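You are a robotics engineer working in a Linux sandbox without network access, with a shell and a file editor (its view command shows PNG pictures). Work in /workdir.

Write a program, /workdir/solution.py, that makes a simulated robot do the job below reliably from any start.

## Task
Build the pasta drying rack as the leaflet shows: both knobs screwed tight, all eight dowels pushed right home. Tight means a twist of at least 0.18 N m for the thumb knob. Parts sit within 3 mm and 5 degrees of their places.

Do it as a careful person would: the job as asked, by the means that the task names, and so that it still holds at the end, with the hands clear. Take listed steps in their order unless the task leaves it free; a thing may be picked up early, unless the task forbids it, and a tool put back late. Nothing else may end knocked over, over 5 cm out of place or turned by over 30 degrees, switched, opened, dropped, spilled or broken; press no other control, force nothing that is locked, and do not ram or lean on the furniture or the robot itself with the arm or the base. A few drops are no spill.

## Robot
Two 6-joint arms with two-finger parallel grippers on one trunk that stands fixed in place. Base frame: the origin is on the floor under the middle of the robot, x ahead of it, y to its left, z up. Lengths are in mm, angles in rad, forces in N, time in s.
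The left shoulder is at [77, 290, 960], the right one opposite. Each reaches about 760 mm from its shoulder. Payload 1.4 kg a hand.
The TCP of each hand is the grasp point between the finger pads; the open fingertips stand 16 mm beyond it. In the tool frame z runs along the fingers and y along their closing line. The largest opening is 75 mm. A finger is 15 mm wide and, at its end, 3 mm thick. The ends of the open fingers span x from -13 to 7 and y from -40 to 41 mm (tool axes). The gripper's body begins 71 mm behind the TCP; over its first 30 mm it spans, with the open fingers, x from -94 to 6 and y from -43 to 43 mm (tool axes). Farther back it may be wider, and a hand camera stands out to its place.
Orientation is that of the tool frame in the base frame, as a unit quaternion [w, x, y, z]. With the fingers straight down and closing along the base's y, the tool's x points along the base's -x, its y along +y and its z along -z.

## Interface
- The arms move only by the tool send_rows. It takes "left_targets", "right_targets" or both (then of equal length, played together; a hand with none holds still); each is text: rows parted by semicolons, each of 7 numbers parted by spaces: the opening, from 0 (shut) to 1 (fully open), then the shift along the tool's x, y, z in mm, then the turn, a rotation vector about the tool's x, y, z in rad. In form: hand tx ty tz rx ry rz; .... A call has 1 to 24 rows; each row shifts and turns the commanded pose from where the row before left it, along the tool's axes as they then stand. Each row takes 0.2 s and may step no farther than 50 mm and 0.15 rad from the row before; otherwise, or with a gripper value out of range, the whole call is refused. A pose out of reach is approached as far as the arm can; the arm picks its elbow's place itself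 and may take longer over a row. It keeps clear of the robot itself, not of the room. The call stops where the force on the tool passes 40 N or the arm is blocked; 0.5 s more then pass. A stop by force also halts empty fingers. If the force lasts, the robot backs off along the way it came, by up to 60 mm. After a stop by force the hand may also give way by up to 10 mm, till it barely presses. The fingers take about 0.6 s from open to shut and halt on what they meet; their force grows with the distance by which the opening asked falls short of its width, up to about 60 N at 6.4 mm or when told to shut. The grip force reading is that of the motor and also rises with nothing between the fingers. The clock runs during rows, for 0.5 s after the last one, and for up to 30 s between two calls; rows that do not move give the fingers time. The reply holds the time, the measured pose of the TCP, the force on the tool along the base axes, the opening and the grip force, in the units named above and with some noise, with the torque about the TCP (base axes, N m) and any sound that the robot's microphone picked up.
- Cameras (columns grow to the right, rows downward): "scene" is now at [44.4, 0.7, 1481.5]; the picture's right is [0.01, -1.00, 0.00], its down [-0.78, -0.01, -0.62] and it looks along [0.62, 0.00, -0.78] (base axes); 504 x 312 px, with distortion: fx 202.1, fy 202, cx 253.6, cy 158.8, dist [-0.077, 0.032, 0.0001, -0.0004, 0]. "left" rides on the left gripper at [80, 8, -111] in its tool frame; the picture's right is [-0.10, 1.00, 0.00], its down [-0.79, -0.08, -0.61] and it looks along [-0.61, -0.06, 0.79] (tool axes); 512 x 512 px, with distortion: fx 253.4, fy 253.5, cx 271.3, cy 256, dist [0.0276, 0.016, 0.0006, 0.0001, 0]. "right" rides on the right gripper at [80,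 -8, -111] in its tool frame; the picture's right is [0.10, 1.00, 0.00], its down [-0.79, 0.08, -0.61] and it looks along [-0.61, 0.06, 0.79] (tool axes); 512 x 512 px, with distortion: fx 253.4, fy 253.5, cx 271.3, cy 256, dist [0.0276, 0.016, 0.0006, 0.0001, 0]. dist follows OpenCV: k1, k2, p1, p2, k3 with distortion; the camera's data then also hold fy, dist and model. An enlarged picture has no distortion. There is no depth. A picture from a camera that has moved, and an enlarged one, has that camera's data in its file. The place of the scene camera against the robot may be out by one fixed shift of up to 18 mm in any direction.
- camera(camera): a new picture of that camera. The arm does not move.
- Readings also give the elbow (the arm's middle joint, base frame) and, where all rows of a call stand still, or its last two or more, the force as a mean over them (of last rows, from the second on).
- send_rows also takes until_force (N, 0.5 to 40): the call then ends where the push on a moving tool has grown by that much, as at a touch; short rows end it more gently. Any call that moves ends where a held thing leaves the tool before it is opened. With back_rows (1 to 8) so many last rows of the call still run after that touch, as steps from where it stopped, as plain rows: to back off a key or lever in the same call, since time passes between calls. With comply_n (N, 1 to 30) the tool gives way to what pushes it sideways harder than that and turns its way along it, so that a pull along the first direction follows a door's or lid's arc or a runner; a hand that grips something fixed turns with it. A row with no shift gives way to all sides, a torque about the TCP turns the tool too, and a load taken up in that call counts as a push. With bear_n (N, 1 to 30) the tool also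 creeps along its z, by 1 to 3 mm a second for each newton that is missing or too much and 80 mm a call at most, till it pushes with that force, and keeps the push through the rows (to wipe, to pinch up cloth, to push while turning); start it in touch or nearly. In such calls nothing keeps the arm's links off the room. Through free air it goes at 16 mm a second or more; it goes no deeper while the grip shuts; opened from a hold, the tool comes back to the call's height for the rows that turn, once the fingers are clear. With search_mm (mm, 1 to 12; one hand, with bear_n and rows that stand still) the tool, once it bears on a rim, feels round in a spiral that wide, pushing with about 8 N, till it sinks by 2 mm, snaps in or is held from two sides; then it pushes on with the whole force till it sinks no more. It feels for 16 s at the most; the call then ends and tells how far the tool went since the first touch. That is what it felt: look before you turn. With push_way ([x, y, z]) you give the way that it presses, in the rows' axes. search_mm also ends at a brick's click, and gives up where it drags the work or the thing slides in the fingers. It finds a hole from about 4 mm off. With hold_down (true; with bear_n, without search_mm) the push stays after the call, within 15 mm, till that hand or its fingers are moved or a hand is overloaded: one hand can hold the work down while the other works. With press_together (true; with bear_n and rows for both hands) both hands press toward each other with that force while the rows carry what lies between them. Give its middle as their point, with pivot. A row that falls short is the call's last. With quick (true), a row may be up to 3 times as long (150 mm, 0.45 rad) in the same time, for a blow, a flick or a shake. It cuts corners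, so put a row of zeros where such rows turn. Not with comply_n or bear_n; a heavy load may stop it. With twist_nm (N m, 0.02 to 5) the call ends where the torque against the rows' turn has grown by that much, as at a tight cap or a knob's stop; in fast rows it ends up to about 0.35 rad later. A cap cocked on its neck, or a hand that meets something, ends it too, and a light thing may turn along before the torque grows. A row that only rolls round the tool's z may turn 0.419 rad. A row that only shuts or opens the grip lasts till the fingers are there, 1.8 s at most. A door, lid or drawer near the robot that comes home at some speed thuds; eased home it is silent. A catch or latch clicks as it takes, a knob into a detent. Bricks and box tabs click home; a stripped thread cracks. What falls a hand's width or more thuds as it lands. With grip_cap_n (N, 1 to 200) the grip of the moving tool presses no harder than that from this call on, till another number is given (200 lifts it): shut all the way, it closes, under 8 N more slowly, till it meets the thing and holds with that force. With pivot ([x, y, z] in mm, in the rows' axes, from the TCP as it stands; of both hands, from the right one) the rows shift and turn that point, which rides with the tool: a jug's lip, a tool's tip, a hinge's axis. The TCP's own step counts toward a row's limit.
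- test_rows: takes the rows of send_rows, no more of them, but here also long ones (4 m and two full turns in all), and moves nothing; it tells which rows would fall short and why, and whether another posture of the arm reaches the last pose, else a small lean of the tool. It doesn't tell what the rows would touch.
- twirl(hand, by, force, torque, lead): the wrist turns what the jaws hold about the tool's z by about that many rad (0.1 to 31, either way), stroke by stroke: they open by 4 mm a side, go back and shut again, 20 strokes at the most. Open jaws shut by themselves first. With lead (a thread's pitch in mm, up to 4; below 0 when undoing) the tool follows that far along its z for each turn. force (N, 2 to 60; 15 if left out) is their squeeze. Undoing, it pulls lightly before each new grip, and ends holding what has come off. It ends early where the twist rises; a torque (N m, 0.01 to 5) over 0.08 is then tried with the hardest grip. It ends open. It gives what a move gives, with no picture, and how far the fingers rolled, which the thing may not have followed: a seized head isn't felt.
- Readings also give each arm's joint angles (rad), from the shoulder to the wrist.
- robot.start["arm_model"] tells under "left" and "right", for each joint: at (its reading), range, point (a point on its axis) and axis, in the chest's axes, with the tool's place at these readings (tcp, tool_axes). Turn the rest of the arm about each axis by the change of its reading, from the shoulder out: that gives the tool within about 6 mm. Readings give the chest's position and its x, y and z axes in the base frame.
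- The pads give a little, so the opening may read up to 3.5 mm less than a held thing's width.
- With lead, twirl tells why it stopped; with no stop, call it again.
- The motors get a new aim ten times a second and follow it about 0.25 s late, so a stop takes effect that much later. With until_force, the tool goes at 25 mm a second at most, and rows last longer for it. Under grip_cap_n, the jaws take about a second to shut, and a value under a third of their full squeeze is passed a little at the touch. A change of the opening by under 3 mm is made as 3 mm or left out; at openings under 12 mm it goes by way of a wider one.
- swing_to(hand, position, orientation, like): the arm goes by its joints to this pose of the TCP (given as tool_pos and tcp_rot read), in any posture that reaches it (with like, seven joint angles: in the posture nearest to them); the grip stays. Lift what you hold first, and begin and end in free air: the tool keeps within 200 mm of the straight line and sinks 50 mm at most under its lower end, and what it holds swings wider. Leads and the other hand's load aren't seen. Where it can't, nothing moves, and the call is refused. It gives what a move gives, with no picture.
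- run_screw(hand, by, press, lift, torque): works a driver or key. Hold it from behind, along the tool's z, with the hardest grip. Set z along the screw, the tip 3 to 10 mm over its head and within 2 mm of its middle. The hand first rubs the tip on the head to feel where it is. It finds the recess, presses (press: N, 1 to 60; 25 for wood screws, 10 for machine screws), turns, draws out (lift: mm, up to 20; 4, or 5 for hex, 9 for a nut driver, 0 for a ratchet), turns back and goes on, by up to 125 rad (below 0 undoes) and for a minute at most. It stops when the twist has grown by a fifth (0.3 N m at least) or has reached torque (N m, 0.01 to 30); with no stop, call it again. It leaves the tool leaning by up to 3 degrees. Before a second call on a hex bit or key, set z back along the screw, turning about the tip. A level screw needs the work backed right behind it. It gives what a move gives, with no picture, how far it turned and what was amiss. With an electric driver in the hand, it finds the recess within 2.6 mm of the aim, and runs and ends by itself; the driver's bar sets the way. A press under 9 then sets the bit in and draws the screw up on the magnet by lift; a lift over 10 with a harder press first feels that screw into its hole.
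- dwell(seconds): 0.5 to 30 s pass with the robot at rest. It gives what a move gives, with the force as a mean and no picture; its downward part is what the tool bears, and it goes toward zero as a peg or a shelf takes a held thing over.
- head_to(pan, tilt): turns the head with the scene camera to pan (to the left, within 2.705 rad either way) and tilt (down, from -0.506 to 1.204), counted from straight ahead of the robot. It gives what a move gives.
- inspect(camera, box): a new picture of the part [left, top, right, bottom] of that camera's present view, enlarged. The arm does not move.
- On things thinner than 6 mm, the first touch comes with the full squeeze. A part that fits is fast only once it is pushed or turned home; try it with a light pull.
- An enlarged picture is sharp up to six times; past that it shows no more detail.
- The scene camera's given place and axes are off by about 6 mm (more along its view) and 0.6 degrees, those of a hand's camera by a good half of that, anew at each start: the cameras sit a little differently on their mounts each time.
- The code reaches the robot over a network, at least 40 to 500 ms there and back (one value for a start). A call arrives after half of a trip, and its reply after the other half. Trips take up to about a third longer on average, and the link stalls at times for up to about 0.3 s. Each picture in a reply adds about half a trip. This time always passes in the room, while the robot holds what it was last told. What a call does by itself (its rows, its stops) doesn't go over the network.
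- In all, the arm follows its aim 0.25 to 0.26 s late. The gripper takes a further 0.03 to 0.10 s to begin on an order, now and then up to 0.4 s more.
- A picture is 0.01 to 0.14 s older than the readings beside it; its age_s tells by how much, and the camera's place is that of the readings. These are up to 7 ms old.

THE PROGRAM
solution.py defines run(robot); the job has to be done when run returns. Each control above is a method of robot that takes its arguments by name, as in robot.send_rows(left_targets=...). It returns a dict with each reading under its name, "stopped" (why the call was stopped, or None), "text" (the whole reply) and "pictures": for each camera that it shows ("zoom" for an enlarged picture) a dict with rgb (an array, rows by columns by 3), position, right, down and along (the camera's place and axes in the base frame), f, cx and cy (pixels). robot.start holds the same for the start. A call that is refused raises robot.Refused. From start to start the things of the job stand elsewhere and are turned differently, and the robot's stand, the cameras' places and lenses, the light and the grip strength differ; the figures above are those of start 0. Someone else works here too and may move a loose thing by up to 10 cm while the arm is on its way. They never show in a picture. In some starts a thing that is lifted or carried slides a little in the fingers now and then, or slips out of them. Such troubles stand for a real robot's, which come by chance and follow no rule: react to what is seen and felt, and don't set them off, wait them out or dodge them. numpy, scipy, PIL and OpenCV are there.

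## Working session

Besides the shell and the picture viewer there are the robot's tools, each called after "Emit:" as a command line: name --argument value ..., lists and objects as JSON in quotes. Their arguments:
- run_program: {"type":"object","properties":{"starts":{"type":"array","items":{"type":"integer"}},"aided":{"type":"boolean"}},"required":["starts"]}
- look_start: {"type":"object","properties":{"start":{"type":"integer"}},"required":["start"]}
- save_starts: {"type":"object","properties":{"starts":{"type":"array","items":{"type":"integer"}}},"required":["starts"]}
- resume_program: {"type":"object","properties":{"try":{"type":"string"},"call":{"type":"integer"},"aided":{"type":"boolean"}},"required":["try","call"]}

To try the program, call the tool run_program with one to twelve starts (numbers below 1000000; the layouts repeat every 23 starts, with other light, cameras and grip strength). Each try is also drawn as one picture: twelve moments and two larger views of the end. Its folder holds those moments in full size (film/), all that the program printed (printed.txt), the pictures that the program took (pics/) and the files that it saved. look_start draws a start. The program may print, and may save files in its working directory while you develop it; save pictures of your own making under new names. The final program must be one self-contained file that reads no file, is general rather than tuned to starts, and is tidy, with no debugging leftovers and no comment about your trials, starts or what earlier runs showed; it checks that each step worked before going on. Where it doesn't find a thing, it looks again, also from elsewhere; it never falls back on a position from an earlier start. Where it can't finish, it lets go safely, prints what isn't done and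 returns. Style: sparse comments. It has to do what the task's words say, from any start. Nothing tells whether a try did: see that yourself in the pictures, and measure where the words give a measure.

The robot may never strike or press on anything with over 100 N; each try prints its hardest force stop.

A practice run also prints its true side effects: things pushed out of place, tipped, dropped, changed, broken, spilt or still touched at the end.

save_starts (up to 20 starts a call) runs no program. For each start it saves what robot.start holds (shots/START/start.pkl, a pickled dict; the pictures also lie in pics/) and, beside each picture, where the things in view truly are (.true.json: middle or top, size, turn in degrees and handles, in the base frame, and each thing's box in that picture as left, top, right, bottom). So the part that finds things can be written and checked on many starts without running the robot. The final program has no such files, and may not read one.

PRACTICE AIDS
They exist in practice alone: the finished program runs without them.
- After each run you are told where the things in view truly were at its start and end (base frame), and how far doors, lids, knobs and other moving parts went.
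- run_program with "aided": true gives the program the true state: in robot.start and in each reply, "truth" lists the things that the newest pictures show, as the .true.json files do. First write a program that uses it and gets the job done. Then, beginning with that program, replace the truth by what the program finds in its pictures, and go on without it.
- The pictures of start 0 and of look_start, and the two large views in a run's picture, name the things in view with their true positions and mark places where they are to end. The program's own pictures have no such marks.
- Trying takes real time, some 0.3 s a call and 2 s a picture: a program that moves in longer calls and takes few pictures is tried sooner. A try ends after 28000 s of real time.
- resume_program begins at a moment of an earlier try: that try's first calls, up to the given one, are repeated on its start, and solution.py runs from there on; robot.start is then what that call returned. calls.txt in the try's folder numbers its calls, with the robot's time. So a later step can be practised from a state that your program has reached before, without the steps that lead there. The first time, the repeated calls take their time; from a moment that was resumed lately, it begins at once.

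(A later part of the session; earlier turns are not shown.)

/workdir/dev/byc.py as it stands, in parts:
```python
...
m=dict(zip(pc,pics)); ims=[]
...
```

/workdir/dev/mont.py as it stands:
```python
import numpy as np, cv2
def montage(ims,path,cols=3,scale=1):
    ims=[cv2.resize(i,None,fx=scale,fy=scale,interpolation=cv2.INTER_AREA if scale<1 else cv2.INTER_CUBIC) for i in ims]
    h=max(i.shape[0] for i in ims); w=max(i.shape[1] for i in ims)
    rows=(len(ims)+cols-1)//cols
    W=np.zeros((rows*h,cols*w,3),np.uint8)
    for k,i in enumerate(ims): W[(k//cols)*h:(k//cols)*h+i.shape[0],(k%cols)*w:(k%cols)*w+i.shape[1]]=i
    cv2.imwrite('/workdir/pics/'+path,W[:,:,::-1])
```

View /workdir/runs/070_start485/film.png

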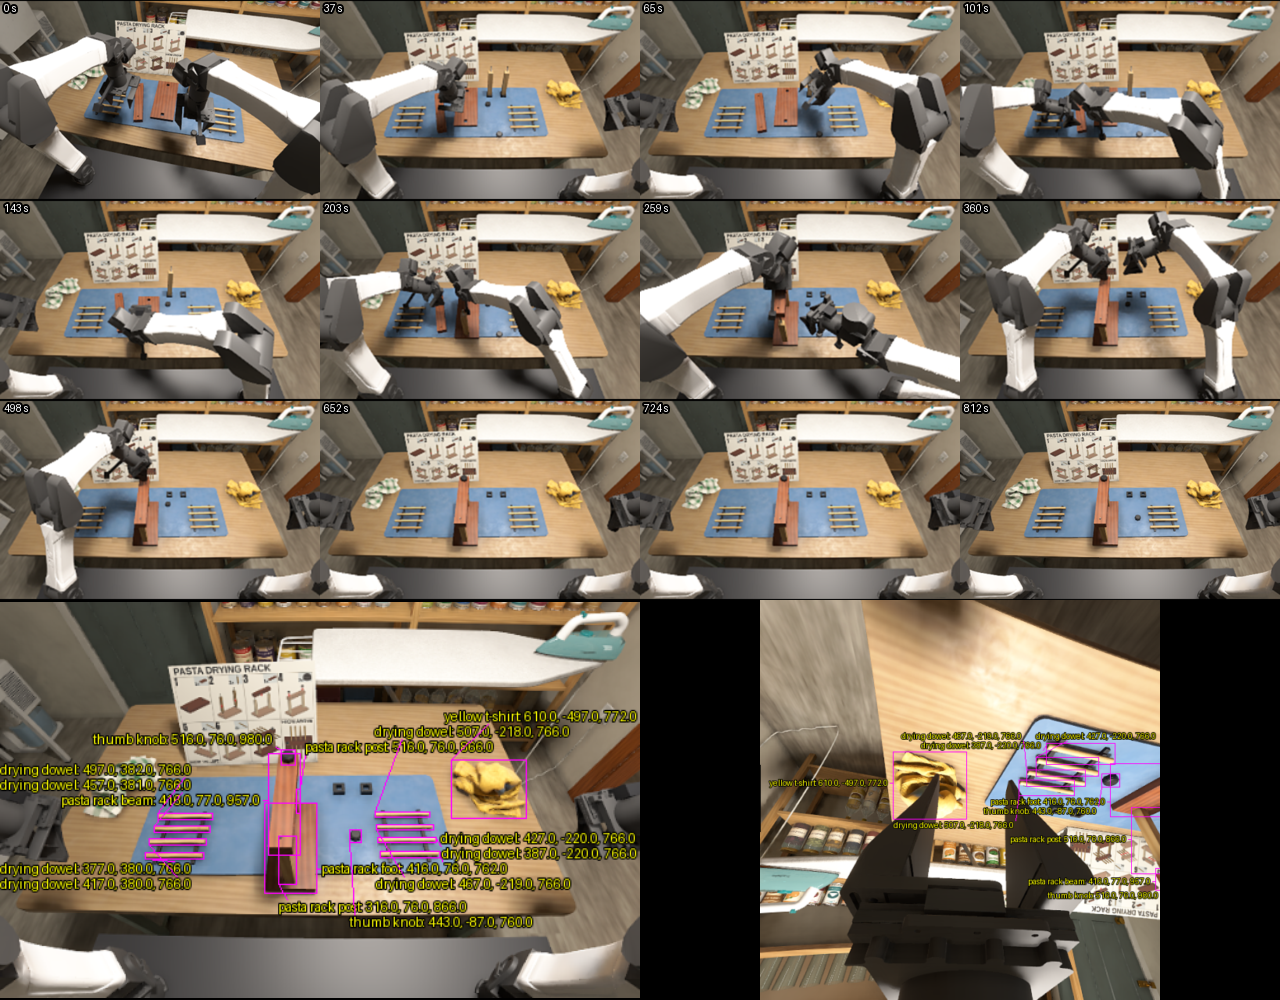

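```bash
cd /workdir; cat src/i_hand.py; sed -n 150,200p dev/dbg.py; cat dev/driver.txt
```

```text
from h_scene import *

IN_GRIP = spread((0.6, 2.5, 0.6), (1.5, 1, 2))
CREEPS = spread((0.2, 0.03, 0.2), (0.04, 0.2, 0.04))
SLID = spread((4, 0.2, 4), (0.5, 5, 0.5))
FINGER_CORNER = np.array([6.0, 0, 16])
PAD_POINTS = ((0, (0, 0, 4)), (0.02, (1, 0, 9)), (0.06, (3, 0, 12.5)), (0.06, (-4, 0, 12.5)))
STAND_OFF, LIFT, CLEAR = 45.0, 48.0, 1.2
BACKS = np.array([shift(0, 0, -back) for back in (0, 15, 30, STAND_OFF)])


def corner_at(R, point):
    """The tool pose that puts the fingers' lowest corner at the point."""
    return pose(R, np.asarray(point, float) - R @ FINGER_CORNER)


def ease(margin):
    return np.minimum(margin, 0.25) + 0.05 * margin


def any_grips(shape):
    """All sorts of (cost, tool pose in the part's axes) to which the open hand can come."""
    grips = [(cost + extra, handle @ turned(EY, angle) @ shift(-np.array(pad, float)))
             for cost, handle in shape.handles for angle in range(0, 360, 10) for extra, pad in PAD_POINTS]
    balls = hand_balls(shape.opening)
    return [(cost, G) for cost, G in grips
            if min((box_distance(apply(G, balls[:, :3]), np.eye(4), *box) - balls[:, 3]).min() for box in shape.boxes) > 2]


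class Handler(Scene):
    """Plans grips, and takes and lets go of parts.

    Grips are (cost, tool pose in the part's axes); goals are (cost, the part's poses on the way in, ending at home).
    """

    def holder(self, bodies):
        return next((arm for arm in (self.left, self.right) if arm.held in bodies), None)

    def deliveries(self, arm, body, grips, goals):
        """The grips with which the arm can bring the body to a goal, as (margin, cost, grip, number of the goal)."""
        if not goals:
            return [(1.0, cost, grip, None) for cost, grip in grips]
        room, found = self.room(arm, ignore=[body], width=body.shape.opening, alone=True), []
        costs, ways = np.array([cost for cost, _ in goals]), np.array([way for _, way in goals])
        for cost, grip in grips:
            Q, margin = arm.ik(ways @ grip)
            margin = margin.min(1)
            k = next((k for k in np.argsort(costs - ease(margin)) if margin[k] > 0.04 and room.clearance(Q[k]).min() > CLEAR), None)
            if k is not None:
                found.append((margin[k], cost + costs[k], grip, k))
        return found

    def pickings(self, bodies, grips, goals=()):
        """Yields (arm, body, symmetry, grip, number of the goal) for lying bodies, the best first."""
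        S, options, rooms = np.array(bodies[0].shape.symmetries), [], {}
        for arm in (self.left, self.right):
            rooms[arm] = self.room(arm, width=bodies[0].shape.opening, alone=True)
            for body in (body for body in bodies if body.known):
                far = np.linalg.norm(body.point(*body.shape.middle) - arm.points[0]) / 4000
                for margin, cost, grip, k in self.deliveries(arm, body, grips, goals):
                    X = body.pose() @ S @ grip
                    reach = np.minimum(arm.ik(np.array([X, X @ BACKS[-1], shift(0, 0, LIFT) @ X]))[1].min(0), margin)
                    options += [(ease(reach[s]) - cost - far, arm, body, S[s], grip, k) for s in np.flatnonzero(reach > 0.04)]
        for merit, arm, body, symmetry, grip, k in sorted(options, key=lambda option: -option[0]):
            if rooms[arm].clearance(arm.ik(body.pose() @ symmetry @ grip @ BACKS)[0]).min() > CLEAR:
                yield arm, body, symmetry, grip, k

    def plan(self, bodies, grips, goals):
        """The best (arm, body, symmetry, grip, number of the goal) for one of the bodies, held or lying; or None."""
        arm = self.holder(bodies)
        if arm is None:
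            return next(self.pickings(bodies, grips, goals), None)
        body, now = arm.held, inv(arm.held.value)
        found = self.deliveries(arm, body, [(0.0, inv(S) @ now) for S in body.shape.symmetries], goals)
        if not found:
            return None
        _, _, grip, k = max(found, key=lambda one: ease(one[0]) - one[1])
        return arm, body, now @ inv(grip), grip, k

    @contextmanager
    def supposing(self, body, parent, local):
        arms = (self.left, self.right)
        before, held = self.world.filter.snapshot(), [arm.held for arm in arms]
        body.place(parent, local, np.zeros(6))
        for arm in arms:
            arm.held = body if arm is parent else None
        try:
            yield
        finally:
            self.world.filter.restore(before)
            self.left.held, self.right.held = held

    def free_place(self, arm, grips=None, goals=None):
        """A pose in which the held part can be laid on the board; if goals are given, one from which it can get there."""
        body, B = arm.held, self.board.pose()
        shape, rng = body.shape, self.world.rng
        count = 6000
        turns = np.array([turned(EZ, yaw) @ shape.rest for yaw in range(0, 360, 10)])
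        X = turns[rng.integers(len(turns), size=count)] @ np.array(shape.symmetries)[rng.integers(len(shape.symmetries), size=count)]
        X[:, :3, 3] += np.c_[rng.uniform(-0.5, 0.5, (count, 2)) * BOARD[:2], rng.choice([0.5, 4], count)]
        outline = shape.corners @ X[:, :3, :3].transpose(0, 2, 1) + X[:, None, :3, 3]
        X = B @ X[(np.abs(outline[..., :2]) < BOARD[:2] / 2 - 12).all((1, 2))]
        tools = X @ inv(body.value)
        Q, margin = arm.ik(tools)
        margin = np.minimum(margin, arm.ik(shift(0, 0, LIFT) @ tools)[1])
        room, balls = self.room(arm, ignore=[body], width=shape.opening, alone=True), shape.balls()
        things = [(b.pose(), *box) for b in self.world.bodies if b.known and b not in (body, self.board) for box in b.shape.boxes]
        tried = 0
        for k in np.argsort(-ease(margin) + 0.02 * (X[:, 2, 3] - B[2, 3] - shape.rest[2, 3]))[:min((margin > 0.06).sum(), 600)]:
            points = apply(X[k], balls[:, :3])
            if min((box_distance(points, *thing) - balls[:, 3]).min() for thing in things) < 22 \
                    or room.clearance(arm.ik(tools[k] @ BACKS)[0]).min() < CLEAR:
                continue
            with self.supposing(body, self.board, inv(B) @ X[k]):
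                if not goals or self.plan([body], grips, goals):
                    return X[k]
            tried += 1
            if tried > 25:
                break
        return None

    def meeting(self, giver, grips, goals=()):
        """Where the held part can be passed to the other hand, as (pose of the part, symmetry, the new grip); or None."""
        body, taker, rng = giver.held, self.other(giver), self.world.rng
        now, theirs, mine = inv(body.value), hand_balls(body.shape.opening), hand_balls(body.shape.opening)
        options = []
        for _, cost, grip, _ in self.deliveries(taker, body, grips, goals):
            for S in body.shape.symmetries:
                apart = (cdist(apply(body.value @ S @ grip, mine[:, :3]), theirs[:, :3]) - mine[:, 3:] - theirs[:, 3]).min()
                if apart > 4:
                    options.append((cost - min(apart, 25) / 150 + 0.03 * rng.random(), S, grip))
        X = np.tile(np.eye(4), (12000, 1, 1))
        X[:, :3, :3] = Rotation.from_quat(rng.standard_normal((len(X), 4))).as_matrix()
        X[:, :3, 3] = rng.uniform((290, -200, 930), (520, 200, 1200), (len(X), 3)) - X[:, :3, :3] @ np.array(body.shape.middle)
        spare = np.minimum(giver.ik(X @ now)[1], giver.ik(X @ now @ BACKS[-1])[1])
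        X, spare = X[spare > 0.12], spare[spare > 0.12]
        rooms = self.room(giver, alone=True), self.room(taker, alone=True)
        for _, S, grip in sorted(options, key=lambda option: option[0])[:30]:
            T = X @ S @ grip
            margin = np.minimum(np.minimum(taker.ik(T)[1], taker.ik(T @ BACKS[-1])[1]), spare)
            for k in np.argsort(-margin)[:min((margin > 0.12).sum(), 40)]:
                Qg, Qt = giver.ik(X[k] @ now @ BACKS)[0], taker.ik(T[k] @ BACKS)[0]
                (A, ra), (B, rb) = giver.balls(Qg[0], 60), taker.balls(Qt[0], 60)
                apart = cdist(A[0], B[0]) - ra[:, None] - rb
                if min(rooms[0].clearance(Qg).min(), rooms[1].clearance(Qt).min()) > 30 and apart[np.add.outer(ra, rb) > 45].min() > 25:
                    return X[k], S, grip
        return None

    def way_on(self, arm, grips, goals):
        """What to do with a part that is held in a way that does not suit its goals; None if nothing helps."""
        X = self.free_place(arm, grips, goals)
        if X is not None:
            return lambda: self.lay_down(arm, X)
        found = self.meeting(arm, grips, goals)
        return found and (lambda: self.pass_on(arm, *found))

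    def fetch(self, bodies, grips, goals):
        """Takes up a part that lies awkwardly, in whatever way leads on."""
        mixed = [(cost + 0.08 * self.world.rng.random(), grip) for cost, grip in any_grips(bodies[0].shape)]
        picks = list(islice(self.pickings(bodies, mixed), 48))[::4]
        if not picks:
            for body in bodies:
                body.known = False
            raise Trouble(f"no {bodies[0].name} lies where a hand can take it")

        def leads_on(arm, body, symmetry, grip, _):
            with self.supposing(body, arm, inv(symmetry @ grip)):
                return self.plan([body], grips, goals) or self.way_on(arm, grips, goals)

        arm, body, symmetry, grip, _ = next((pick for pick in picks if leads_on(*pick)), picks[0])
        print('   fetch', arm.side, body.name, len(picks), grip[:3, 3], grip[:3, 2])
        body.relabel(symmetry)
        self.take(arm, body, grip)

    def regrip(self, arm, grips, goals):
        self.find_held(arm)
        action = self.way_on(arm, grips, goals)
        found = not action and self.meeting(arm, any_grips(arm.held.shape))
        if action:
            action()
        elif found:
            self.pass_on(arm, *found)
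        else:
            self.lay_down(arm)

    def lay_down(self, arm, X=None):
        body = arm.held
        X = self.free_place(arm) if X is None else X
        if X is None:
            raise Trouble(f"there is no place to lay the {body.name} down")
        print('   lay down', arm.side, body.name, X[:3, 3])
        hand = self.hand_for(arm, body, X)
        self.go(arm, shift(0, 0, LIFT) @ hand)
        self.line(arm, shift(0, 0, 14) @ hand, 10)
        self.settle(arm, shift(0, 0, 14) @ hand, 1.3)
        self.nudge(arm, -EZ * 15, pace=4)
        local = inv(self.board.pose()) @ X
        body.place(self.board, shift(0, 0, body.shape.rest[2, 3] - local[2, 3]) @ local, np.zeros(6))
        body.loosen(ON_BOARD, flat(body.point(*body.shape.middle)))
        self.draw_back(arm, body.shape.opening)

    def pass_on(self, giver, X, symmetry, grip):
        body, taker = giver.held, self.other(giver)
        print('   pass on', giver.side, body.name, X[:3, 3], grip[:3, 3], grip[:3, 2])
        self.park(taker)
        self.travel(giver, self.hand_for(giver, body, X))
        body.relabel(symmetry)
        self.travel(taker, body.pose() @ grip @ BACKS[-1], body.shape.opening)
        self.find_held(giver, self.pictures(apply(body.pose(), body.shape.corners), None, 25), (CREEPS, SLID))
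        self.close_on(taker, body, grip)
        self.draw_back(giver, body.shape.opening)
        self.park(giver)

    def find_held(self, arm, views=None, slides=(CREEPS, SLID, SLID * 3)):
        """Measures a part in the fingers, where it may have slid or swung."""
        body = arm.held
        by_stud = body in self.posts and arm.width < Post.width / 2

        def swing(pitch, spin):
            body.value = turned(EY, pitch) @ body.value @ turned(EZ, spin)
            body.loosen(SLID, arm.pose())
            body.loosen(spread(0, (0, 0, 10 * by_stud)))

        if views is None:
            views = self.pictures(apply(body.pose(), body.shape.corners), [arm.camera, self.world.head], 25)
        report = self.world.fit_best(views, [body], [lambda s=s: body.loosen(s, arm.pose()) for s in slides])
        report = self.world.fit_along(views, body, 36) or report
        if report and agreement(report) < 0.7 and body not in self.knobs:
            spins = (0, 30, -30) if by_stud else (0,)
            swings = [lambda p=pitch, s=spin: swing(p, s) for pitch in (0, 14, -14, 28, -28, 42, -42) for spin in spins]
            report = self.world.fit_best(views, [body], swings, 6.0, 0.1)
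        return agreement(report) > 0.5

    def go(self, arm, X, opening=None):
        """Travels, after sending the other arm away if it is in the way."""
        Q = arm.ik(X[None])[0]
        if self.room(arm).clearance(Q)[0] < min(self.room(arm, alone=True).clearance(Q)[0], 30):
            self.park(self.other(arm))
        try:
            self.travel(arm, X, opening)
        except NoWay:
            self.park(self.other(arm))
            self.travel(arm, X, opening)

    def draw_near(self, body, arm, grip):
        X = self.stand_off(arm, body.pose() @ grip, body.shape.opening)
        if np.linalg.norm(gap(arm.pose(), X)[0]) > 8:
            self.go(arm, X, body.shape.opening)

    def take(self, arm, body, grip, lift=LIFT):
        shape = body.shape
        self.go(arm, self.stand_off(arm, body.pose() @ grip, shape.opening), shape.opening)
        before = body.pose() @ grip
        views = self.pictures(apply(body.pose(), shape.corners), [arm.camera, self.world.head], 15)
        changes = [lambda s=s: body.loosen(s, flat(body.point(*shape.middle))) for s in (JOSTLED, SHOVED, RAISED, TILTED)]
        bodies = [b for b in self.world.bodies if b is body or not (b.fitted and b in self.dowels)]
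        report = self.world.fit_best(views, bodies, changes)
        if report.get(body, (0, 0))[0] > 0.45 and not body.fitted:
            report.update(self.world.fit_along(views, body, 99))
        if report.get(body, (0, 0))[0] < 0.6:
            body.known = body.fitted
            raise Missing(f"the {body.name} is not where it was")
        if np.linalg.norm(gap(before, body.pose() @ grip)[0]) > 9:
            raise Moved(f"the {body.name} does not keep still")
        try:
            self.close_on(arm, body, grip)
        except Missing:
            body.known = body.fitted
            raise
        if lift:
            self.line(arm, shift(0, 0, lift) @ arm.pose(), 10)

    def reach_in(self, arm, X):
        start = self.stand_off(arm, X)
        self.play(arm, [self.aim_for(arm, between(X, start, t)) for t in (0.78, 0.5, 0.27, 0.11, 0.04)])
        self.settle(arm, X, 1.3)

    def close_on(self, arm, body, grip):
        shape = body.shape
        try:
            self.reach_in(arm, body.pose() @ grip)
            self.grip(arm, 0)
            if not -4.5 < arm.width - shape.across(grip[:3, 1]) < 2:
                raise Missing(f"the {body.name} is not in the fingers")
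        except Trouble:
            self.draw_back(arm, shape.opening)
            raise
        body.attach(arm)
        body.loosen(IN_GRIP, arm.pose())
        for point in shape.centre_line(apply(inv(body.value), (0, 0, 5))):
            body.pin(point, EY, 0.0, 0.25)
        arm.held, arm.grasp = body, arm.width

    def stand_off(self, arm, X, opening=None):
        """A clear pose within reach from which the open fingers can go straight to X."""
        level = unit(X[:3, 2] * (1, 1, 0))
        ways = (-X[:3, 2], unit(EZ - X[:3, 2]), unit(0.4 * EZ - level), unit(0.15 * EZ - level), EZ)
        poses = [shift(way * STAND_OFF) @ X @ turned(EY, -tip) for tip in (0, 6) for way in ways]
        Q, margin = arm.ik(np.array([between(X, Y, t) for Y in poses for t in (0.35, 0.7, 1)]))
        spare = self.room(arm, width=opening, alone=True).clearance(Q).reshape(-1, 3) - (3, 6, 10)
        merit = np.minimum(spare.min(1), 0) + np.minimum(margin[2::3] - 0.03, 0) * 300
        print('   stand off', np.argmax(merit > merit.max() - 2), merit.round(0))
        return poses[np.argmax(merit > merit.max() - 2)]

    def draw_back(self, arm, opening):
        arm.held = None
        self.grip(arm, opening)
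        self.line(arm, self.stand_off(arm, arm.pose()), 15)

    def hand_for(self, arm, body, X):
        """The tool pose that puts a held body at X."""
        return X @ inv(body.pose()) @ arm.pose()
def whole(robot,job=None,plan=(),skip=(),**k):
    tofile(); trace(); along()
    try:
        if job is None:
            job=Job(robot); watch(job,**k); steps(job); job.prepare(); compare(job); arms(job)
        else: job=job()
        if plan: drops(job,plan)
        if skip: shorten(job,skip)
        job.build(); job.report(); print('FINISHED call',job.count,'t',job.reply['clock']); verdict(job)
    except Exception: traceback.print_exc(file=sys.stdout)
    sys.stdout.flush(); sys.stdout=sys.__stdout__
    print(''.join(l for l in open('log.txt') if l.startswith(('DROP','TROUBLE','The rack','Not done','FINISHED','Traceback')) or 'STOPPED' in l or 'Error' in l))
def fs(f,tag=''):
    a=f.arm; j=f.job
    print('  [%d] %s out %.1f dist %.1f aside'%(j.count,tag,f.out,f.distance()),f.aside().round(1),'ang',(f.miss()[1]/DEG).round(1),'trim',f.trim[:3].round(1),(f.trim[3:]/DEG).round(1),'F',j.force(a),'w %.1f'%a.width)
def trace():
    lk=Feed.look
    def look(self,*a,**k):
        try: lk(self,*a,**k)
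        finally:
            print('   look dist %.1f aside'%self.distance(),self.aside().round(1),'doubt %.2f'%self.doubt(),'in hand',self.body.value[:3,3].round(1),(rotvec(self.body.value[:3,:3])/DEG).round(1))
    Feed.look=look
    mv=Feed.move
    def move(self,out,force=0.0,*a,**k):
        r=mv(self,out,force,*a,**k); fs(self,'F%g'%force); return r
    Feed.move=move
def truth(job,names):
    job.view(job.world.head); compare(job,names)
    print('  true:',[(t['name'][-5:],t['centre'],t['yaw'],t['tilt']) for t in job.truth.values() if t['name'].split()[-1] in names])

def verdict(job,tag='FINISHED'):
    job.view(job.world.head); T=list(job.truth.values()); g=lambda n:[t for t in T if t['name'].endswith(n)]
    if not g('beam') or not all(d.fitted for d in job.dowels): return
    c=np.array(g('beam')[0]['centre']); R=job.beam.pose()[:3,:3]
    D=np.array(sorted([R.T@(np.array(t['centre'])-c) for t in g('dowel')],key=lambda p:(p[1]<0,-p[0])))
    if len(D)!=8: print(tag,'truth dowels',D); return
    E=np.c_[D[:,0]-HOLES*2,np.abs(D[:,1])-77,D[:,2]]
    order=sorted(job.dowels,key=lambda d:(job.seats[d][1,3]<0,-job.seats[d][0,3]))
    print(tag,'truth lean',(c-g('foot')[0]['centre'])[:2],'knobs z',[t['centre'][2] for t in g('knob')],'side',E[:,0].round(1),'out',E[:,1].round(),'z',E[:,2].round())
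    if tag=='LOOK': print('LOOK  est. lean %.1f'%job.beam.value[1,3],'side',np.array([d.value[0,3]-job.seats[d][0,3] for d in order]).round(1),'yaws',[t['yaw'] for t in sorted(g('dowel'),key=lambda t:((R.T@(np.array(t['centre'])-c))[1]<0,-t['centre'][0]))],g('beam')[0]['yaw'])
import sys; sys.path.insert(0,'/workdir/dev')
from dbg import *
def run(robot): whole(robot)
```

```bash
cd /workdir; cat src/k_build.py
```

```text
from j_feed import *

POST_SEAT = FOOT[2] / 2 - TENON
BEAM_SEAT = shift(0, 0, POST_SEAT + POST_TOP + BEAM[2] / 2)
BEST_PLACE = np.array([415.0, 0.0])
FIRM_TWIST, BEARING_DOWN = 0.33, 3.5

POST_GRIPS = [(abs(pitch - 35) / 300, pose(tool_axes(0, pitch * DEG), (-3, 0, 142))) for pitch in (35, 27, 18, 8)]
BEAM_GRIPS = [(abs(pitch - 52) / 300 + abs(x + 5) / 300, pose(tool_axes(0, pitch * DEG), (x, 0, 6)))
              for pitch in (52, 46, 40, 58, 64) for x in (-5, -25, 15, 35)]
KNOB_GRIPS = [(abs(pitch - 50) / 400, corner_at(tool_axes(0, pitch * DEG), EZ * 3)) for pitch in (50, 44, 38, 56)]
DOWEL_GRIPS = [(abs(pitch - 75) / 300 + (10 - deep) / 60, corner_at(tool_axes(0, pitch * DEG), -EZ * deep))
               for pitch in (75, 65, 85) for deep in (10, 3.5)]
NUDGE_GRIPS = {"beam": np.array([pose(tool_axes(0, pitch * DEG), (-108, 0, 4)) for pitch in (20, 30, 40, 50, 60)]),
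               "dowel": np.array([turned(EX, roll) @ corner_at(tool_axes(0, pitch * DEG), (-50, 0, -10))
                                  for roll in range(-50, 51, 10) for pitch in range(35, 86, 10)])}


class Builder(Handler):
    """The steps of the leaflet."""

    def __init__(self, robot):
        super().__init__(robot)
        self.seats, self.holds, self.wound, self.offsets, self.askew, self.nudges = {}, {}, {}, {}, [], Counter()
        self.tight, self.unconfirmed, self.proud, self.looked_over = {}, set(), set(), False
        self.feed = self.engaged = None

    def bring(self, bodies, grips, base, seats, ways=()):
        """Takes up a loose one of the bodies for one of the (cost, seat) choices; returns its feed."""
        bodies = [body for body in bodies if not body.fitted]
        shape = bodies[0].shape
        ways = [shift(-shape.way * out) for out in (shape.depth + HOVER, shape.depth, 0)] + list(ways)
        for arm in (self.left, self.right):
            if arm.held and arm.held.name != bodies[0].name:
                self.lay_down(arm)
            elif arm.held:
                bodies = [arm.held]
        for _ in range(8):
            goals = [(cost, [base.pose() @ seat @ X for X in ways]) for cost, seat in seats]
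            choice, holder = self.plan(bodies, grips, goals), self.holder(bodies)
            try:
                if choice:
                    arm, body, symmetry, grip, k = choice
                    print('   plan', arm.side, body.name, body.point(), grip[:3, 3], grip[:3, 2], k)
                    body.relabel(symmetry)
                    if not holder:
                        self.take(arm, body, grip)
                    self.feed = Feed(self, arm, base, seats[k][1], ways)
                    return self.feed
                if not any(self.deliveries(arm, bodies[0], grips, goals) for arm in (self.left, self.right)):
                    raise Trouble(f"no hand can reach the place of the {bodies[0].name}")
                if holder:
                    self.regrip(holder, grips, goals)
                else:
                    self.fetch(bodies, grips, goals)
            except Moved:
                continue
        raise Trouble(f"the {bodies[0].name} could not be taken in a way that suits its place")

    def leave(self, feed):
        """Counts a part as sitting in its seat, until a look tells otherwise."""
        arm, body, out = feed.arm, feed.body, min(feed.distance(), feed.shape.depth)
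        self.holds[body], self.seats[body] = (arm, inv(body.value)), feed.seat
        self.feed = arm.held = None
        body.fitted, self.looked_over = True, False
        self.seat(body, feed.base, out * (out > 2))
        if body not in self.knobs:
            self.unconfirmed.add(body)

    def let_go(self, feed):
        self.leave(feed)
        self.draw_back(feed.arm, feed.shape.opening)

    def slipped(self, arm, body):
        """A post may have been caught by its stud, and a part that was over its seat may have fallen into it."""
        feed, stud = self.feed, shift(0, 0, (POST_TOP + STUD_TOP) / 2)
        near = body.shape.depth + (HOVER + 15) * (body not in self.dowels)
        if body in self.posts and arm.width > 2:
            body.correct(np.r_[EZ * (inv(body.value) - stud)[2, 3], 0, 0, 0])
            body.loosen(spread((2, 2, 9), 3), body.pose() @ stud)
            arm.grasp = arm.width
        elif not feed or feed.body is not body or np.linalg.norm(feed.miss()[0]) > near:
            super().slipped(arm, body)
        else:
            self.engaged = arm, body.shape.opening
            if body in self.knobs:
                arm.held = None
                body.place(self.board, inv(self.board.pose()) @ feed.goal(), spread(1, 1))
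            else:
                self.leave(feed)

    def standing_out(self, body, views=None):
        """Measures how far a fitted part is from home; None if it is not to be seen there."""
        way = body.shape.way
        if views is None:
            views = self.pictures(apply(body.pose(), body.shape.corners), None, 30)
            self.find_rack(views, body)

        def guess(out):
            self.seat(body, body.parent, out)
            body.loosen(spread(np.abs(way) * 1.2, 0))

        guesses = [lambda out=out: guess(out) for out in np.arange(0, body.shape.depth + 1, 3)]
        judge = lambda report: agreement(report) * self.world.support(views, body, way)
        agree = agreement(self.world.fit_best(views, [body], guesses, 0.12, judge=judge))
        out = -(apply(inv(self.seats[body]) @ body.value, body.shape.pivot) - body.shape.pivot) @ way
        print('   standing out', body.name, round(out, 2), round(agree, 2), round(self.world.support(views, body, way), 2))
        if agree > (0.55 if body in self.dowels else 0.65 if out < 4 else 0.78):
            return out
        self.seat(body, body.parent)
        return None

    def push_again(self, body):
        (arm, grip), base = self.holds[body], body.parent
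        self.proud.discard(body)
        self.nudges[body] += 1
        if body in self.dowels and (pick := next(self.pickings([body], DOWEL_GRIPS), None)):
            arm, grip = pick[0], pick[2] @ pick[3]
        try:
            self.take(arm, body, grip, 0)
        except Missing:
            self.lose(body)
            raise
        body.fitted = False
        self.feed = Feed(self, arm, base, self.seats[body])
        self.feed.look()
        self.feed.press_home()
        self.let_go(self.feed)

    def confirm(self, body):
        """Makes sure that a part is home, and pushes it again if it is not."""
        self.draw_near(body, *self.holds[body])
        for limit in (2.0, 2.2, 2.6):
            out = self.standing_out(body)
            if out is None:
                self.park_both()
                out = self.standing_out(body)
            if out is None:
                self.lose(body)
                raise Trouble(f"the {body.name} has left its place")
            if out < limit:
                break
            self.push_again(body)
        else:
            raise Trouble(f"the {body.name} does not stay home")
        self.unconfirmed.remove(body)
        if body not in self.dowels:
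            body.pin(np.zeros(3), EZ, self.seats[body][2, 3], 0.1)
        for post in self.posts if body is self.beam else ():
            self.seats[post] = inv(BEAM_SEAT) @ self.seats[post]
            self.seat(post, self.beam)

    def look_over(self):
        """A last look at the whole rack, with the hands clear."""
        self.park_both()
        self.reseat()
        views = self.pictures(np.vstack([apply(body.pose(), body.shape.corners) for body in self.rack()]), [self.world.head], 15)
        for side in (1, -1):
            views += self.pictures([self.beam.point(x, side * y, 0) for x in (-110, 110) for y in (-25, 160)], [self.world.head], 10)
        if agreement(self.find_rack(views, scales=(1, 10, 40))) < 0.55:
            raise Trouble("the rack is not where it should be")
        outs = {dowel: self.standing_out(dowel, views) for dowel in self.dowels}
        self.unconfirmed |= {dowel for dowel, out in outs.items() if out is None or out > 2}
        for side in (1, -1):
            row = {dowel: out for dowel, out in outs.items() if self.seats[dowel][1, 3] * side > 0 and dowel not in self.unconfirmed}
            self.proud |= {dowel for dowel, out in row.items() if out > min(row.values()) + 1.2 + 0.3 * self.nudges[dowel]}
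        self.offsets = {body: (inv(self.seats[body]) @ body.value)[1, 3] for body in [self.beam] + self.dowels}
        print('   askew', np.array(list(self.offsets.values())).round(1))
        self.askew = [body for body, offset in self.offsets.items()
                      if abs(offset) > (1.5 if body is self.beam else 1.0) + 0.25 * self.nudges[body]]
        self.looked_over = True

    def straighten(self, body):
        """Pushes a part that has swung sideways in its seat back in line, with one finger."""
        shape, side = body.shape, np.sign(self.offsets[body])
        self.askew.remove(body)
        self.nudges[body] += 1
        line = lambda: body.parent.pose() @ self.seats[body] @ shape.settled(0)
        grips, opening, options = shift(0, -2 * side, 0) @ NUDGE_GRIPS[body.name], shape.opening + 5, []
        for arm in (self.left, self.right):
            Q, margin = arm.ik(line() @ grips)
            merit = np.minimum(self.room(arm, ignore=[body], width=opening, alone=True).clearance(Q) / 40, ease(margin))
            options.append((merit.max(), arm, grips[merit.argmax()]))
        merit, arm, grip = max(options, key=lambda option: option[0])
        print('   straighten', arm.side, body.name, self.seats[body][:2, 3], side, round(merit, 2), grip[:3, 2])
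        if merit < 0.03:
            return
        self.looked_over = False
        self.go(arm, self.stand_off(arm, line() @ grip, opening), opening)
        self.find_rack(self.pictures(apply(self.beam.pose(), self.beam.shape.corners), [arm.camera, self.world.head], 60))
        self.engaged = arm, opening
        self.reach_in(arm, line() @ grip)
        self.find_rack(self.pictures(apply(self.beam.pose(), self.beam.shape.corners), [arm.camera], 60))
        toward = np.sign(side * grip[1, 1])
        middle = apply(inv(arm.pose()) @ line(), apply(grip, (0, 0, 8)) * (1, 0, 0))[1]
        print('   nudge', round(toward * middle, 2))
        self.grip(arm, shape.width + max(2 * toward * middle, 1.0))
        self.engaged = None
        self.draw_back(arm, opening)

    def better_place(self, arm, seat):
        """Where the arms can work best on the rack, among the places to which the held post can slide the foot."""
        start, (lo, hi) = self.foot.pose(), self.foot.shape.boxes[0]
        others = np.vstack([apply(b.pose(), b.shape.balls()[:, :3]) for b in self.world.bodies
                            if b.known and b.parent is self.board and b is not self.foot])
        apart = lambda X: box_distance(others, X, lo, hi).min()
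        cost = lambda X: np.linalg.norm((X[:2, 3] - BEST_PLACE) * (1, 0.6)) + 0.12 * np.linalg.norm(gap(start, X)[0]) \
            + 3 * abs(heading(X) / DEG) + 0.15 * max(48 - apart(X), 0) ** 2
        targets = [flat(start[:3, 3] + (dx, dy, 0), heading(start) * keep)
                   for dx in range(-220, 61, 10) for dy in range(-140, 141, 10) for keep in (0, 0.3, 0.6, 1)]
        targets = [X for X in targets if self.inside(inv(self.board.pose()) @ X)[0] > 70]
        room = self.room(arm, ignore=self.rack() + [arm.held], alone=True)
        for target in sorted(targets, key=cost):
            path = [between(start, target, t) for t in np.linspace(0, 1, 12)]
            Q, margin = arm.ik(np.array([self.hand_for(arm, arm.held, X @ seat) for X in path]))
            if min(map(apart, path)) > min(apart(start) - 2, 20) and margin.min() > 0.03 and room.clearance(Q).min() > 8:
                return target
        return start

    def slide_foot(self, feed):
        arm, post, seat = feed.arm, feed.body, feed.seat
        start, target, trim = self.foot.pose(), self.better_place(arm, seat), np.zeros(4)
        d, w = gap(start, target)
        if np.linalg.norm(d) < 15 and abs(w[2]) < 4 * DEG:
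            return
        self.park(self.other(arm))
        count = int(max(np.linalg.norm(d) / 20, abs(w[2]) / 0.1)) + 1
        for k in range(1, count + 4):
            wanted = between(start, target, min(k / count, 1)) @ seat
            X = shift(trim[:3]) @ wanted @ flat((0, 0, 0), trim[3])
            pull = unit(d) * 1.2 * (k <= count)
            self.play(arm, self.steps(arm.aim, self.aim_for(arm, self.hand_for(arm, post, X), [(pull, post.point())]), 5, 0.03))
            self.find_held(arm, self.pictures(apply(post.pose(), post.shape.corners), [arm.camera], 25), (CREEPS, SLID))
            miss, turn = gap(post.pose(), wanted)
            trim += 0.4 * np.r_[miss[:2], 0, turn[2]]
            now = inv(self.board.pose()) @ post.pose() @ inv(seat)
            self.foot.place(self.board, flat(np.r_[now[:2, 3], FOOT[2] / 2], heading(now)), spread((2, 2, 0.1), (0.06, 0.06, 2)))
            if np.linalg.norm(miss) > 15:
                break
        feed.trim[:], feed.out = 0, 0.0
        with suppress(Trouble):
            feed.look(wide=True)
        if feed.distance() > 2:
            feed.press_home()

    def set_post(self):
        taken = [self.seats[post][0, 3] for post in self.posts if post.fitted]
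        seats = [(0.03 * (x < 0) + 0.02 * abs(quarter), shift(x, 0, POST_SEAT) @ turned(EZ, 90 * quarter))
                 for x in (POST_SPAN, -POST_SPAN) if x not in taken for quarter in (-1, 0, 1)]
        feed = self.bring(self.posts, POST_GRIPS, self.foot, seats)
        feed.arrive((80, 18, 240), (50, 42, 240))
        feed.enter()
        feed.press_home()
        if feed.distance() < 2 and feed.arm.width > Post.width / 2:
            self.slide_foot(feed)
        self.let_go(feed)

    def set_beam(self):
        feed = self.bring([self.beam], BEAM_GRIPS, self.foot, [(0, BEAM_SEAT)])
        feed.arrive((75, -8, 270), (35, -5, 270))
        feed.enter()
        feed.press_home()
        self.let_go(feed)

    def start_knob(self, post):
        """Sets a knob on a stud and turns it till it holds against a pull."""
        seats = [(0, shift(0, 0, STUD_TOP) @ X) for X in Knob.symmetries]
        feed = self.bring(self.knobs, KNOB_GRIPS, post, seats, [turned(EZ, -25), turned(EZ, -50)])
        arm, knob = feed.arm, feed.body
        self.wound[knob] = 0.0
        feed.arrive((30, 12, 240), (90, 12, 240))
        for _ in range(5):
            feed.line_up()
            feed.approach(-4.0, 1.5, 0.0, 7.0)
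            feed.look()
            print('   knob rests', feed.distance(), feed.aside())
            if np.linalg.norm(feed.aside()) > 2.5 + 2 * feed.doubt():
                continue
            top, X = feed.mouths()[0], shift(feed.aside()) @ arm.pose()
            swing = np.array([turn_about(top, -EZ * a * DEG) @ X for a in range(6, 67, 6)])
            Q, margin = arm.ik(swing)
            free = (margin > 0.03) & (self.room(arm, ignore=[knob]).clearance(Q) > 1)
            swing = swing[:max(np.r_[free, False].argmin(), 4)]
            self.play(arm, [self.aim_for(arm, Y, [(-EZ * 2, top)]) for Y in swing] + [self.aim_for(arm, swing[-1])])
            print('   turned', len(swing) * 6)
            if feed.holds_fast():
                self.wound[knob] = len(swing) * 6 * DEG
                self.let_go(feed)
                return
        raise Trouble("the knob would not take the thread")

    def knob_hand(self, knob, yaw, pitch):
        return corner_at(tool_axes(yaw, pitch), knob.point() + EZ * 4)

    def widest_swing(self, knob):
        """The best (arm, pitch, first heading, last heading) for strokes round a knob."""
        yaws, swings = np.arange(150, -151, -3) * DEG, []
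        for arm in (self.left, self.right):
            room = self.room(arm, ignore=[knob], width=knob.shape.opening, alone=True)
            for pitch in np.array([40, 35, 45, 30, 50]) * DEG:
                good = np.ones(len(yaws), bool)
                for dip, least in ((0, 0.06), (4 * DEG, -1)):
                    Q, margin = arm.ik(np.array([self.knob_hand(knob, yaw, pitch - dip) for yaw in yaws]))
                    good &= (margin > least) & (room.clearance(Q) > 2)
                ends = np.flatnonzero(np.diff(np.r_[0, good, 0])).reshape(-1, 2)
                for first, last in ends:
                    spare = max(last - first - 32, 0) // 2
                    swings.append((last - first - 2 * spare + 0.1 * spare - abs(pitch / DEG - 40) * 0.15, arm, pitch,
                                   yaws[first + spare], yaws[last - 1 - spare]))
        if not swings or max(s[0] for s in swings) < 6:
            raise Trouble("no hand can turn the knob")
        return max(swings, key=lambda swing: swing[0])[1:]

    def look_at_knob(self, arm, knob):
        """Finds the knob and the rack, which may have turned along with it; returns the gap under the knob."""
        views = self.pictures([knob.point() + EZ * 25, knob.point() - EZ * 35], [arm.camera], 30)
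        before, doubts = self.world.filter.snapshot(), [(2, 0), (20, 0), (20, 7)]

        def admit(scale, turn):
            knob.loosen(spread((0.05, 0.05, 0.3), 0))
            self.foot.loosen(NUDGED * scale)
            self.foot.loosen(spread(0, (0, 0, turn)), flat(knob.point()))

        report = self.world.fit_best(views, self.rack(), [lambda d=d: admit(*d) for d in doubts])
        if agreement(report) < 0.78:
            self.world.filter.restore(before)
            views += self.pictures(np.vstack([apply(b.pose(), b.shape.corners) for b in self.frame()]), [self.world.head])
            report = self.world.fit_best(views, self.rack(), [lambda d=d: admit(*d) for d in doubts + [(50, 0), (50, 10)]])
        if report.get(knob, (0, 0))[0] < 0.4 or agreement(report) < 0.55:
            raise Trouble("the knob is not where it should be")
        return knob.value[2, 3] - POST_TOP - BEAM[2]

    def twist(self, arm, X):
        """The hand's twist on a knob, by the motors' torque and by how far the wrist trails the pose X."""
        return (self.reply[arm.side + "_moment"][2] - gap(arm.read_pose, self.aim_for(arm, X))[1][2] / DEG * 0.26) / 2

    def screw_down(self, knob):
        arm, pitch, first, last = self.widest_swing(knob)
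        print('   swing', arm.side, pitch / DEG, first / DEG, last / DEG)
        hand, opening = lambda yaw: self.knob_hand(knob, yaw, pitch), knob.shape.opening - 4
        yaws, trim, twists = np.linspace(first, last, int((first - last) / 0.12) + 2), np.zeros(3), []
        self.park(self.other(arm))
        self.go(arm, self.stand_off(arm, hand(first), opening), opening)
        self.look_at_knob(arm, knob)
        self.line(arm, hand(first), 10)
        self.engaged = arm, opening
        for stroke in range(150):
            self.settle(arm, hand(first), 3.0)
            to_go = THREAD_TURNS - self.wound[knob] / (2 * np.pi)
            if stroke % 2 == 0 or to_go < 1.5:
                seen = self.look_at_knob(arm, knob)
                trim += 0.4 * gap(arm.pose(), hand(first))[0]
                print('   stroke', stroke, 'to go', round(to_go, 2), 'gap', round(seen, 2), 'trim', trim)
            if to_go < -2:
                break
            if min(to_go, seen) - (first - last) / (2 * np.pi) > 0.4 and not twists:
                self.grip(arm, 0, [self.aim_for(arm, hand(yaw)) for yaw in yaws[1:]])
            elif twist := self.feel_for_stop(arm, knob, hand, first, last, twists):
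                if seen > 2.5:
                    raise Trouble("the knob binds before it is down")
                self.engaged, self.tight[knob] = None, twist
                self.draw_back(arm, opening)
                return
            if arm.width < knob.shape.width - 6:
                raise Trouble("the fingers missed the knob")
            self.wound[knob] += first - last
            knob.value[2, 3] -= (first - last) / (2 * np.pi)
            way_back = [shift(trim + EZ * 4 * (k > 1)) @ hand(yaws[k]) for k in range(len(yaws) - 1)[::-1]]
            self.grip(arm, opening, [self.aim_for(arm, X) for X in way_back])
        raise Trouble("the knob does not get tight")

    def feel_for_stop(self, arm, knob, hand, first, last, twists):
        """One stroke in small steps. Returns the twist once it has risen firmly over that of free running, else 0.

        The hand bears down, so that the rack does not turn along on the board.
        """
        self.grip(arm, 0)
        yaw, rise, tight = first, np.zeros(1), False
        while yaw > last + 0.01 and not tight:
            yaw = max(yaw - (3.5 if rise[-1] > 0.08 or yaw == first else 8) * DEG, last)
            self.play(arm, self.steps(arm.aim, self.aim_for(arm, hand(yaw), [(-EZ * BEARING_DOWN, knob.point())]), 12))
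            twists.append(self.twist(arm, hand(yaw)))
            free = np.clip(np.percentile(twists, 35), 0.03, 0.22) if len(twists) > 5 else 0.12
            rise = np.array(twists[-8:]) - free
            print('      yaw %.0f twist %.2f free %.2f' % (yaw / DEG, twists[-1], free), self.reply[arm.side + "_moment"][2], self.force(arm))
            tight = rise[-1] > FIRM_TWIST and (rise > 0.2).sum() > 1 or (rise > 0.2).sum() > 5
        self.line(arm, hand(yaw + 1.5 * DEG * tight), 12)
        return rise.max() * tight

    def set_knob(self, post):
        if not any(knob.parent is post for knob in self.knobs):
            self.start_knob(post)
        self.screw_down(next(knob for knob in self.knobs if knob.parent is post))

    def dowel_seat(self, x, side, roll=0):
        return flat((x, side * (BEAM[1] / 2 - HOLE_DEPTH + DOWEL_HALF), 0), -side * np.pi / 2) @ turned(EX, roll)

    def set_dowel(self, x, side):
        seats = [(abs(roll) / 1500, self.dowel_seat(x, side, roll)) for roll in range(-70, 71, 10)]
        loose = [dowel for dowel in self.dowels if dowel.known and not dowel.fitted]
        near = [dowel for dowel in loose if (inv(self.foot.pose()) @ dowel.pose())[1, 3] * side > 0]
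        # One that has fallen goes first, before the growing rack bars the way to it.
        fallen = [dowel for dowel in near if abs(dowel.value[2, 3] - DOWEL_REST) > 4]
        self.reseat()
        feed = self.bring(fallen or near or self.dowels, DOWEL_GRIPS, self.beam, seats)
        feed.body.relabel(inv(feed.seat) @ self.dowel_seat(x, side))
        feed.seat = self.dowel_seat(x, side)
        self.park(self.other(feed.arm))
        feed.arrive()
        feed.enter(0)
        feed.press_home()
        self.let_go(feed)
```

```bash
cd /workdir; python3 -c "
import cv2,numpy as np
ims=[cv2.imread('runs/070_start485/film/'+n) for n in ['07_360s.png','08_498s.png','09_652s.png','10_724s.png']]
print([i.shape for i in ims])
cv2.imwrite('pics/m.png',np.vstack([np.hstack(ims[:2]),np.hstack(ims[2:])]))"; grep -v inspect runs/070_start485/calls.txt | sed -n 150,330p| awk '{printf "%s:%s:%s  ", $1,$2,substr($4,1,2)} END{print ""}'; cat dev/byc.py; ls runs/070_start485/pics | tail -150 | grep png | tr '\n' ' '
```

```text
[(400, 640, 3), (400, 640, 3), (400, 640, 3), (400, 640, 3)]
286:262.1:se  287:262.9:se  288:263.7:se  289:264.4:se  290:265.2:se  291:266.0:se  298:269.4:se  299:270.2:se  300:271.0:se  301:271.8:se  302:272.6:se  303:273.4:se  304:274.2:se  305:275.0:se  306:275.8:se  307:276.6:se  308:277.4:se  309:278.1:se  316:281.7:se  317:282.5:se  318:283.3:se  319:284.1:se  320:284.8:se  321:285.6:se  322:286.4:se  323:287.2:se  324:288.0:se  325:288.8:se  326:289.7:se  327:290.7:se  328:291.9:se  335:295.7:se  336:296.9:se  340:304.4:se  341:305.2:sw  342:310.7:se  345:313.7:se  346:314.5:se  347:315.3:se  348:316.8:se  349:318.6:se  350:323.4:se  351:327.2:se  359:333.1:se  364:335.7:se  365:336.4:se  366:337.2:se  367:338.0:se  368:338.8:se  373:341.4:se  374:342.2:se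  375:343.0:se  376:343.8:se  377:344.5:se  378:345.3:se  379:346.1:se  380:346.9:se  381:347.7:se  382:348.5:se  383:349.2:se  384:350.0:se  385:350.8:se  386:351.6:se  387:352.4:se  388:353.2:se  393:358.9:se  394:359.7:se  395:360.5:se  396:361.3:se  397:362.1:se  398:362.8:se  399:363.6:se  403:365.5:se  404:366.5:se  405:367.7:se  406:371.5:se  407:372.3:sw  408:375.9:se  410:378.1:se  411:378.9:se  413:383.3:se  414:387.2:se  415:388.0:se  416:391.9:se  417:395.7:se  418:396.5:se  420:400.9:se  421:404.7:se  422:405.5:se  423:409.5:se  424:413.3:se  425:414.1:se  427:418.5:se  428:422.3:se  429:423.1:se  430:427.0:se  431:430.8:se  432:431.6:se  434:436.1:se  435:439.8:se  436:440.6:se  437:444.6:se  438:448.4:se  439:449.3:se  441:453.8:se  442:457.6:se  443:458.4:se  444:462.2:se  445:466.0:se  446:466.8:se  448:471.4:se  449:475.2:se  450:476.0:se  451:479.8:se  452:483.4:se  453:484.2:se  455:488.7:se  456:492.7:se  457:493.5:se  458:497.7:se  459:501.5:se  460:502.2:se  462:506.8:se  463:510.9:se  465:515.5:se  466:519.6:se  468:524.1:se  469:527.9:se  471:532.4:se  472:536.4:se  474:538.5:se  475:539.4:se  476:540.4:se  477:541.4:se  478:542.4:se  479:543.6:se  480:544.6:se  481:545.5:se  482:546.5:se  483:547.5:se  484:548.6:se  485:549.6:se  486:550.8:se  487:551.5:se  488:552.5:se  489:556.3:se  491:558.0:se  492:559.0:se  493:559.9:se  494:560.9:se  495:561.9:se  496:562.9:se  497:563.9:se  498:564.9:se  499:565.9:se  500:566.8:se  501:567.8:se  502:568.8:se  503:569.8:se  504:570.6:se  505:571.6:se  506:575.4:se  508:577.5:se  509:578.5:se  510:579.4:se  511:580.2:se  512:581.0:se  513:581.8:se  514:582.6:se  515:583.8:se  516:584.7:se  517:586.1:se  518:589.6:se  519:590.4:sw  520:594.2:se  523:597.4:se  524:598.2:se  525:599.0:se  526:599.8:se  527:600.5:se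  528:601.5:se  
"""byc.py RUN call... : pictures of these calls of an unaided run."""
import sys,glob,cv2,os
from mont import montage
run=sorted(glob.glob("/workdir/runs/%s*"%sys.argv[1]))[0]
calls=[l.split() for l in open(run+'/calls.txt')]
pc=[int(c[0]) for c in calls if c[3] in('inspect','camera')]
pics=[p for p in sorted(glob.glob(run+'/pics/*.png'),key=lambda p:int(os.path.basename(p).split('_')[0])) if not os.path.basename(p).startswith('000')]
assert len(pics)==len(pc),(len(pics),len(pc))
m=dict(zip(pc,pics)); ims=[]
for a in sys.argv[2:]:
    im=cv2.imread(m[int(a)])[:,:,::-1].copy(); cv2.putText(im,a,(5,30),0,1,(255,255,0),2); ims.append(im)
montage(ims,'m.png',4,0.6)
692_zoom.png 693_zoom.png 694_zoom.png 695_zoom.png 696_zoom.png 697_zoom.png 706_zoom.png 707_zoom.png 708_zoom.png 709_zoom.png 710_zoom.png 711_zoom.png 712_zoom.png 713_zoom.png 714_zoom.png 715_zoom.png 716_zoom.png 717_zoom.png 718_zoom.png 719_zoom.png 720_zoom.png 721_zoom.png 724_zoom.png 725_zoom.png 726_zoom.png 727_zoom.png 728_zoom.png 729_zoom.png 730_zoom.png 738_zoom.png 739_zoom.png 740_zoom.png 741_zoom.png 742_zoom.png 743_zoom.png 744_zoom.png 745_zoom.png 746_zoom.png 747_zoom.png 748_zoom.png 749_zoom.png 750_zoom.png 751_zoom.png 752_zoom.png 753_zoom.png 756_zoom.png 757_zoom.png 758_zoom.png 759_zoom.png 761_zoom.png 762_zoom.png 763_zoom.png 771_zoom.png 772_zoom.png 773_zoom.png 774_zoom.png 775_zoom.png 776_zoom.png 777_zoom.png 778_zoom.png 779_zoom.png 780_zoom.png 781_zoom.png 782_zoom.png 783_zoom.png 784_zoom.png 785_zoom.png 786_zoom.png 789_zoom.png 790_zoom.png 791_zoom.png 792_zoom.png 793_zoom.png 794_zoom.png 795_zoom.png 
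```

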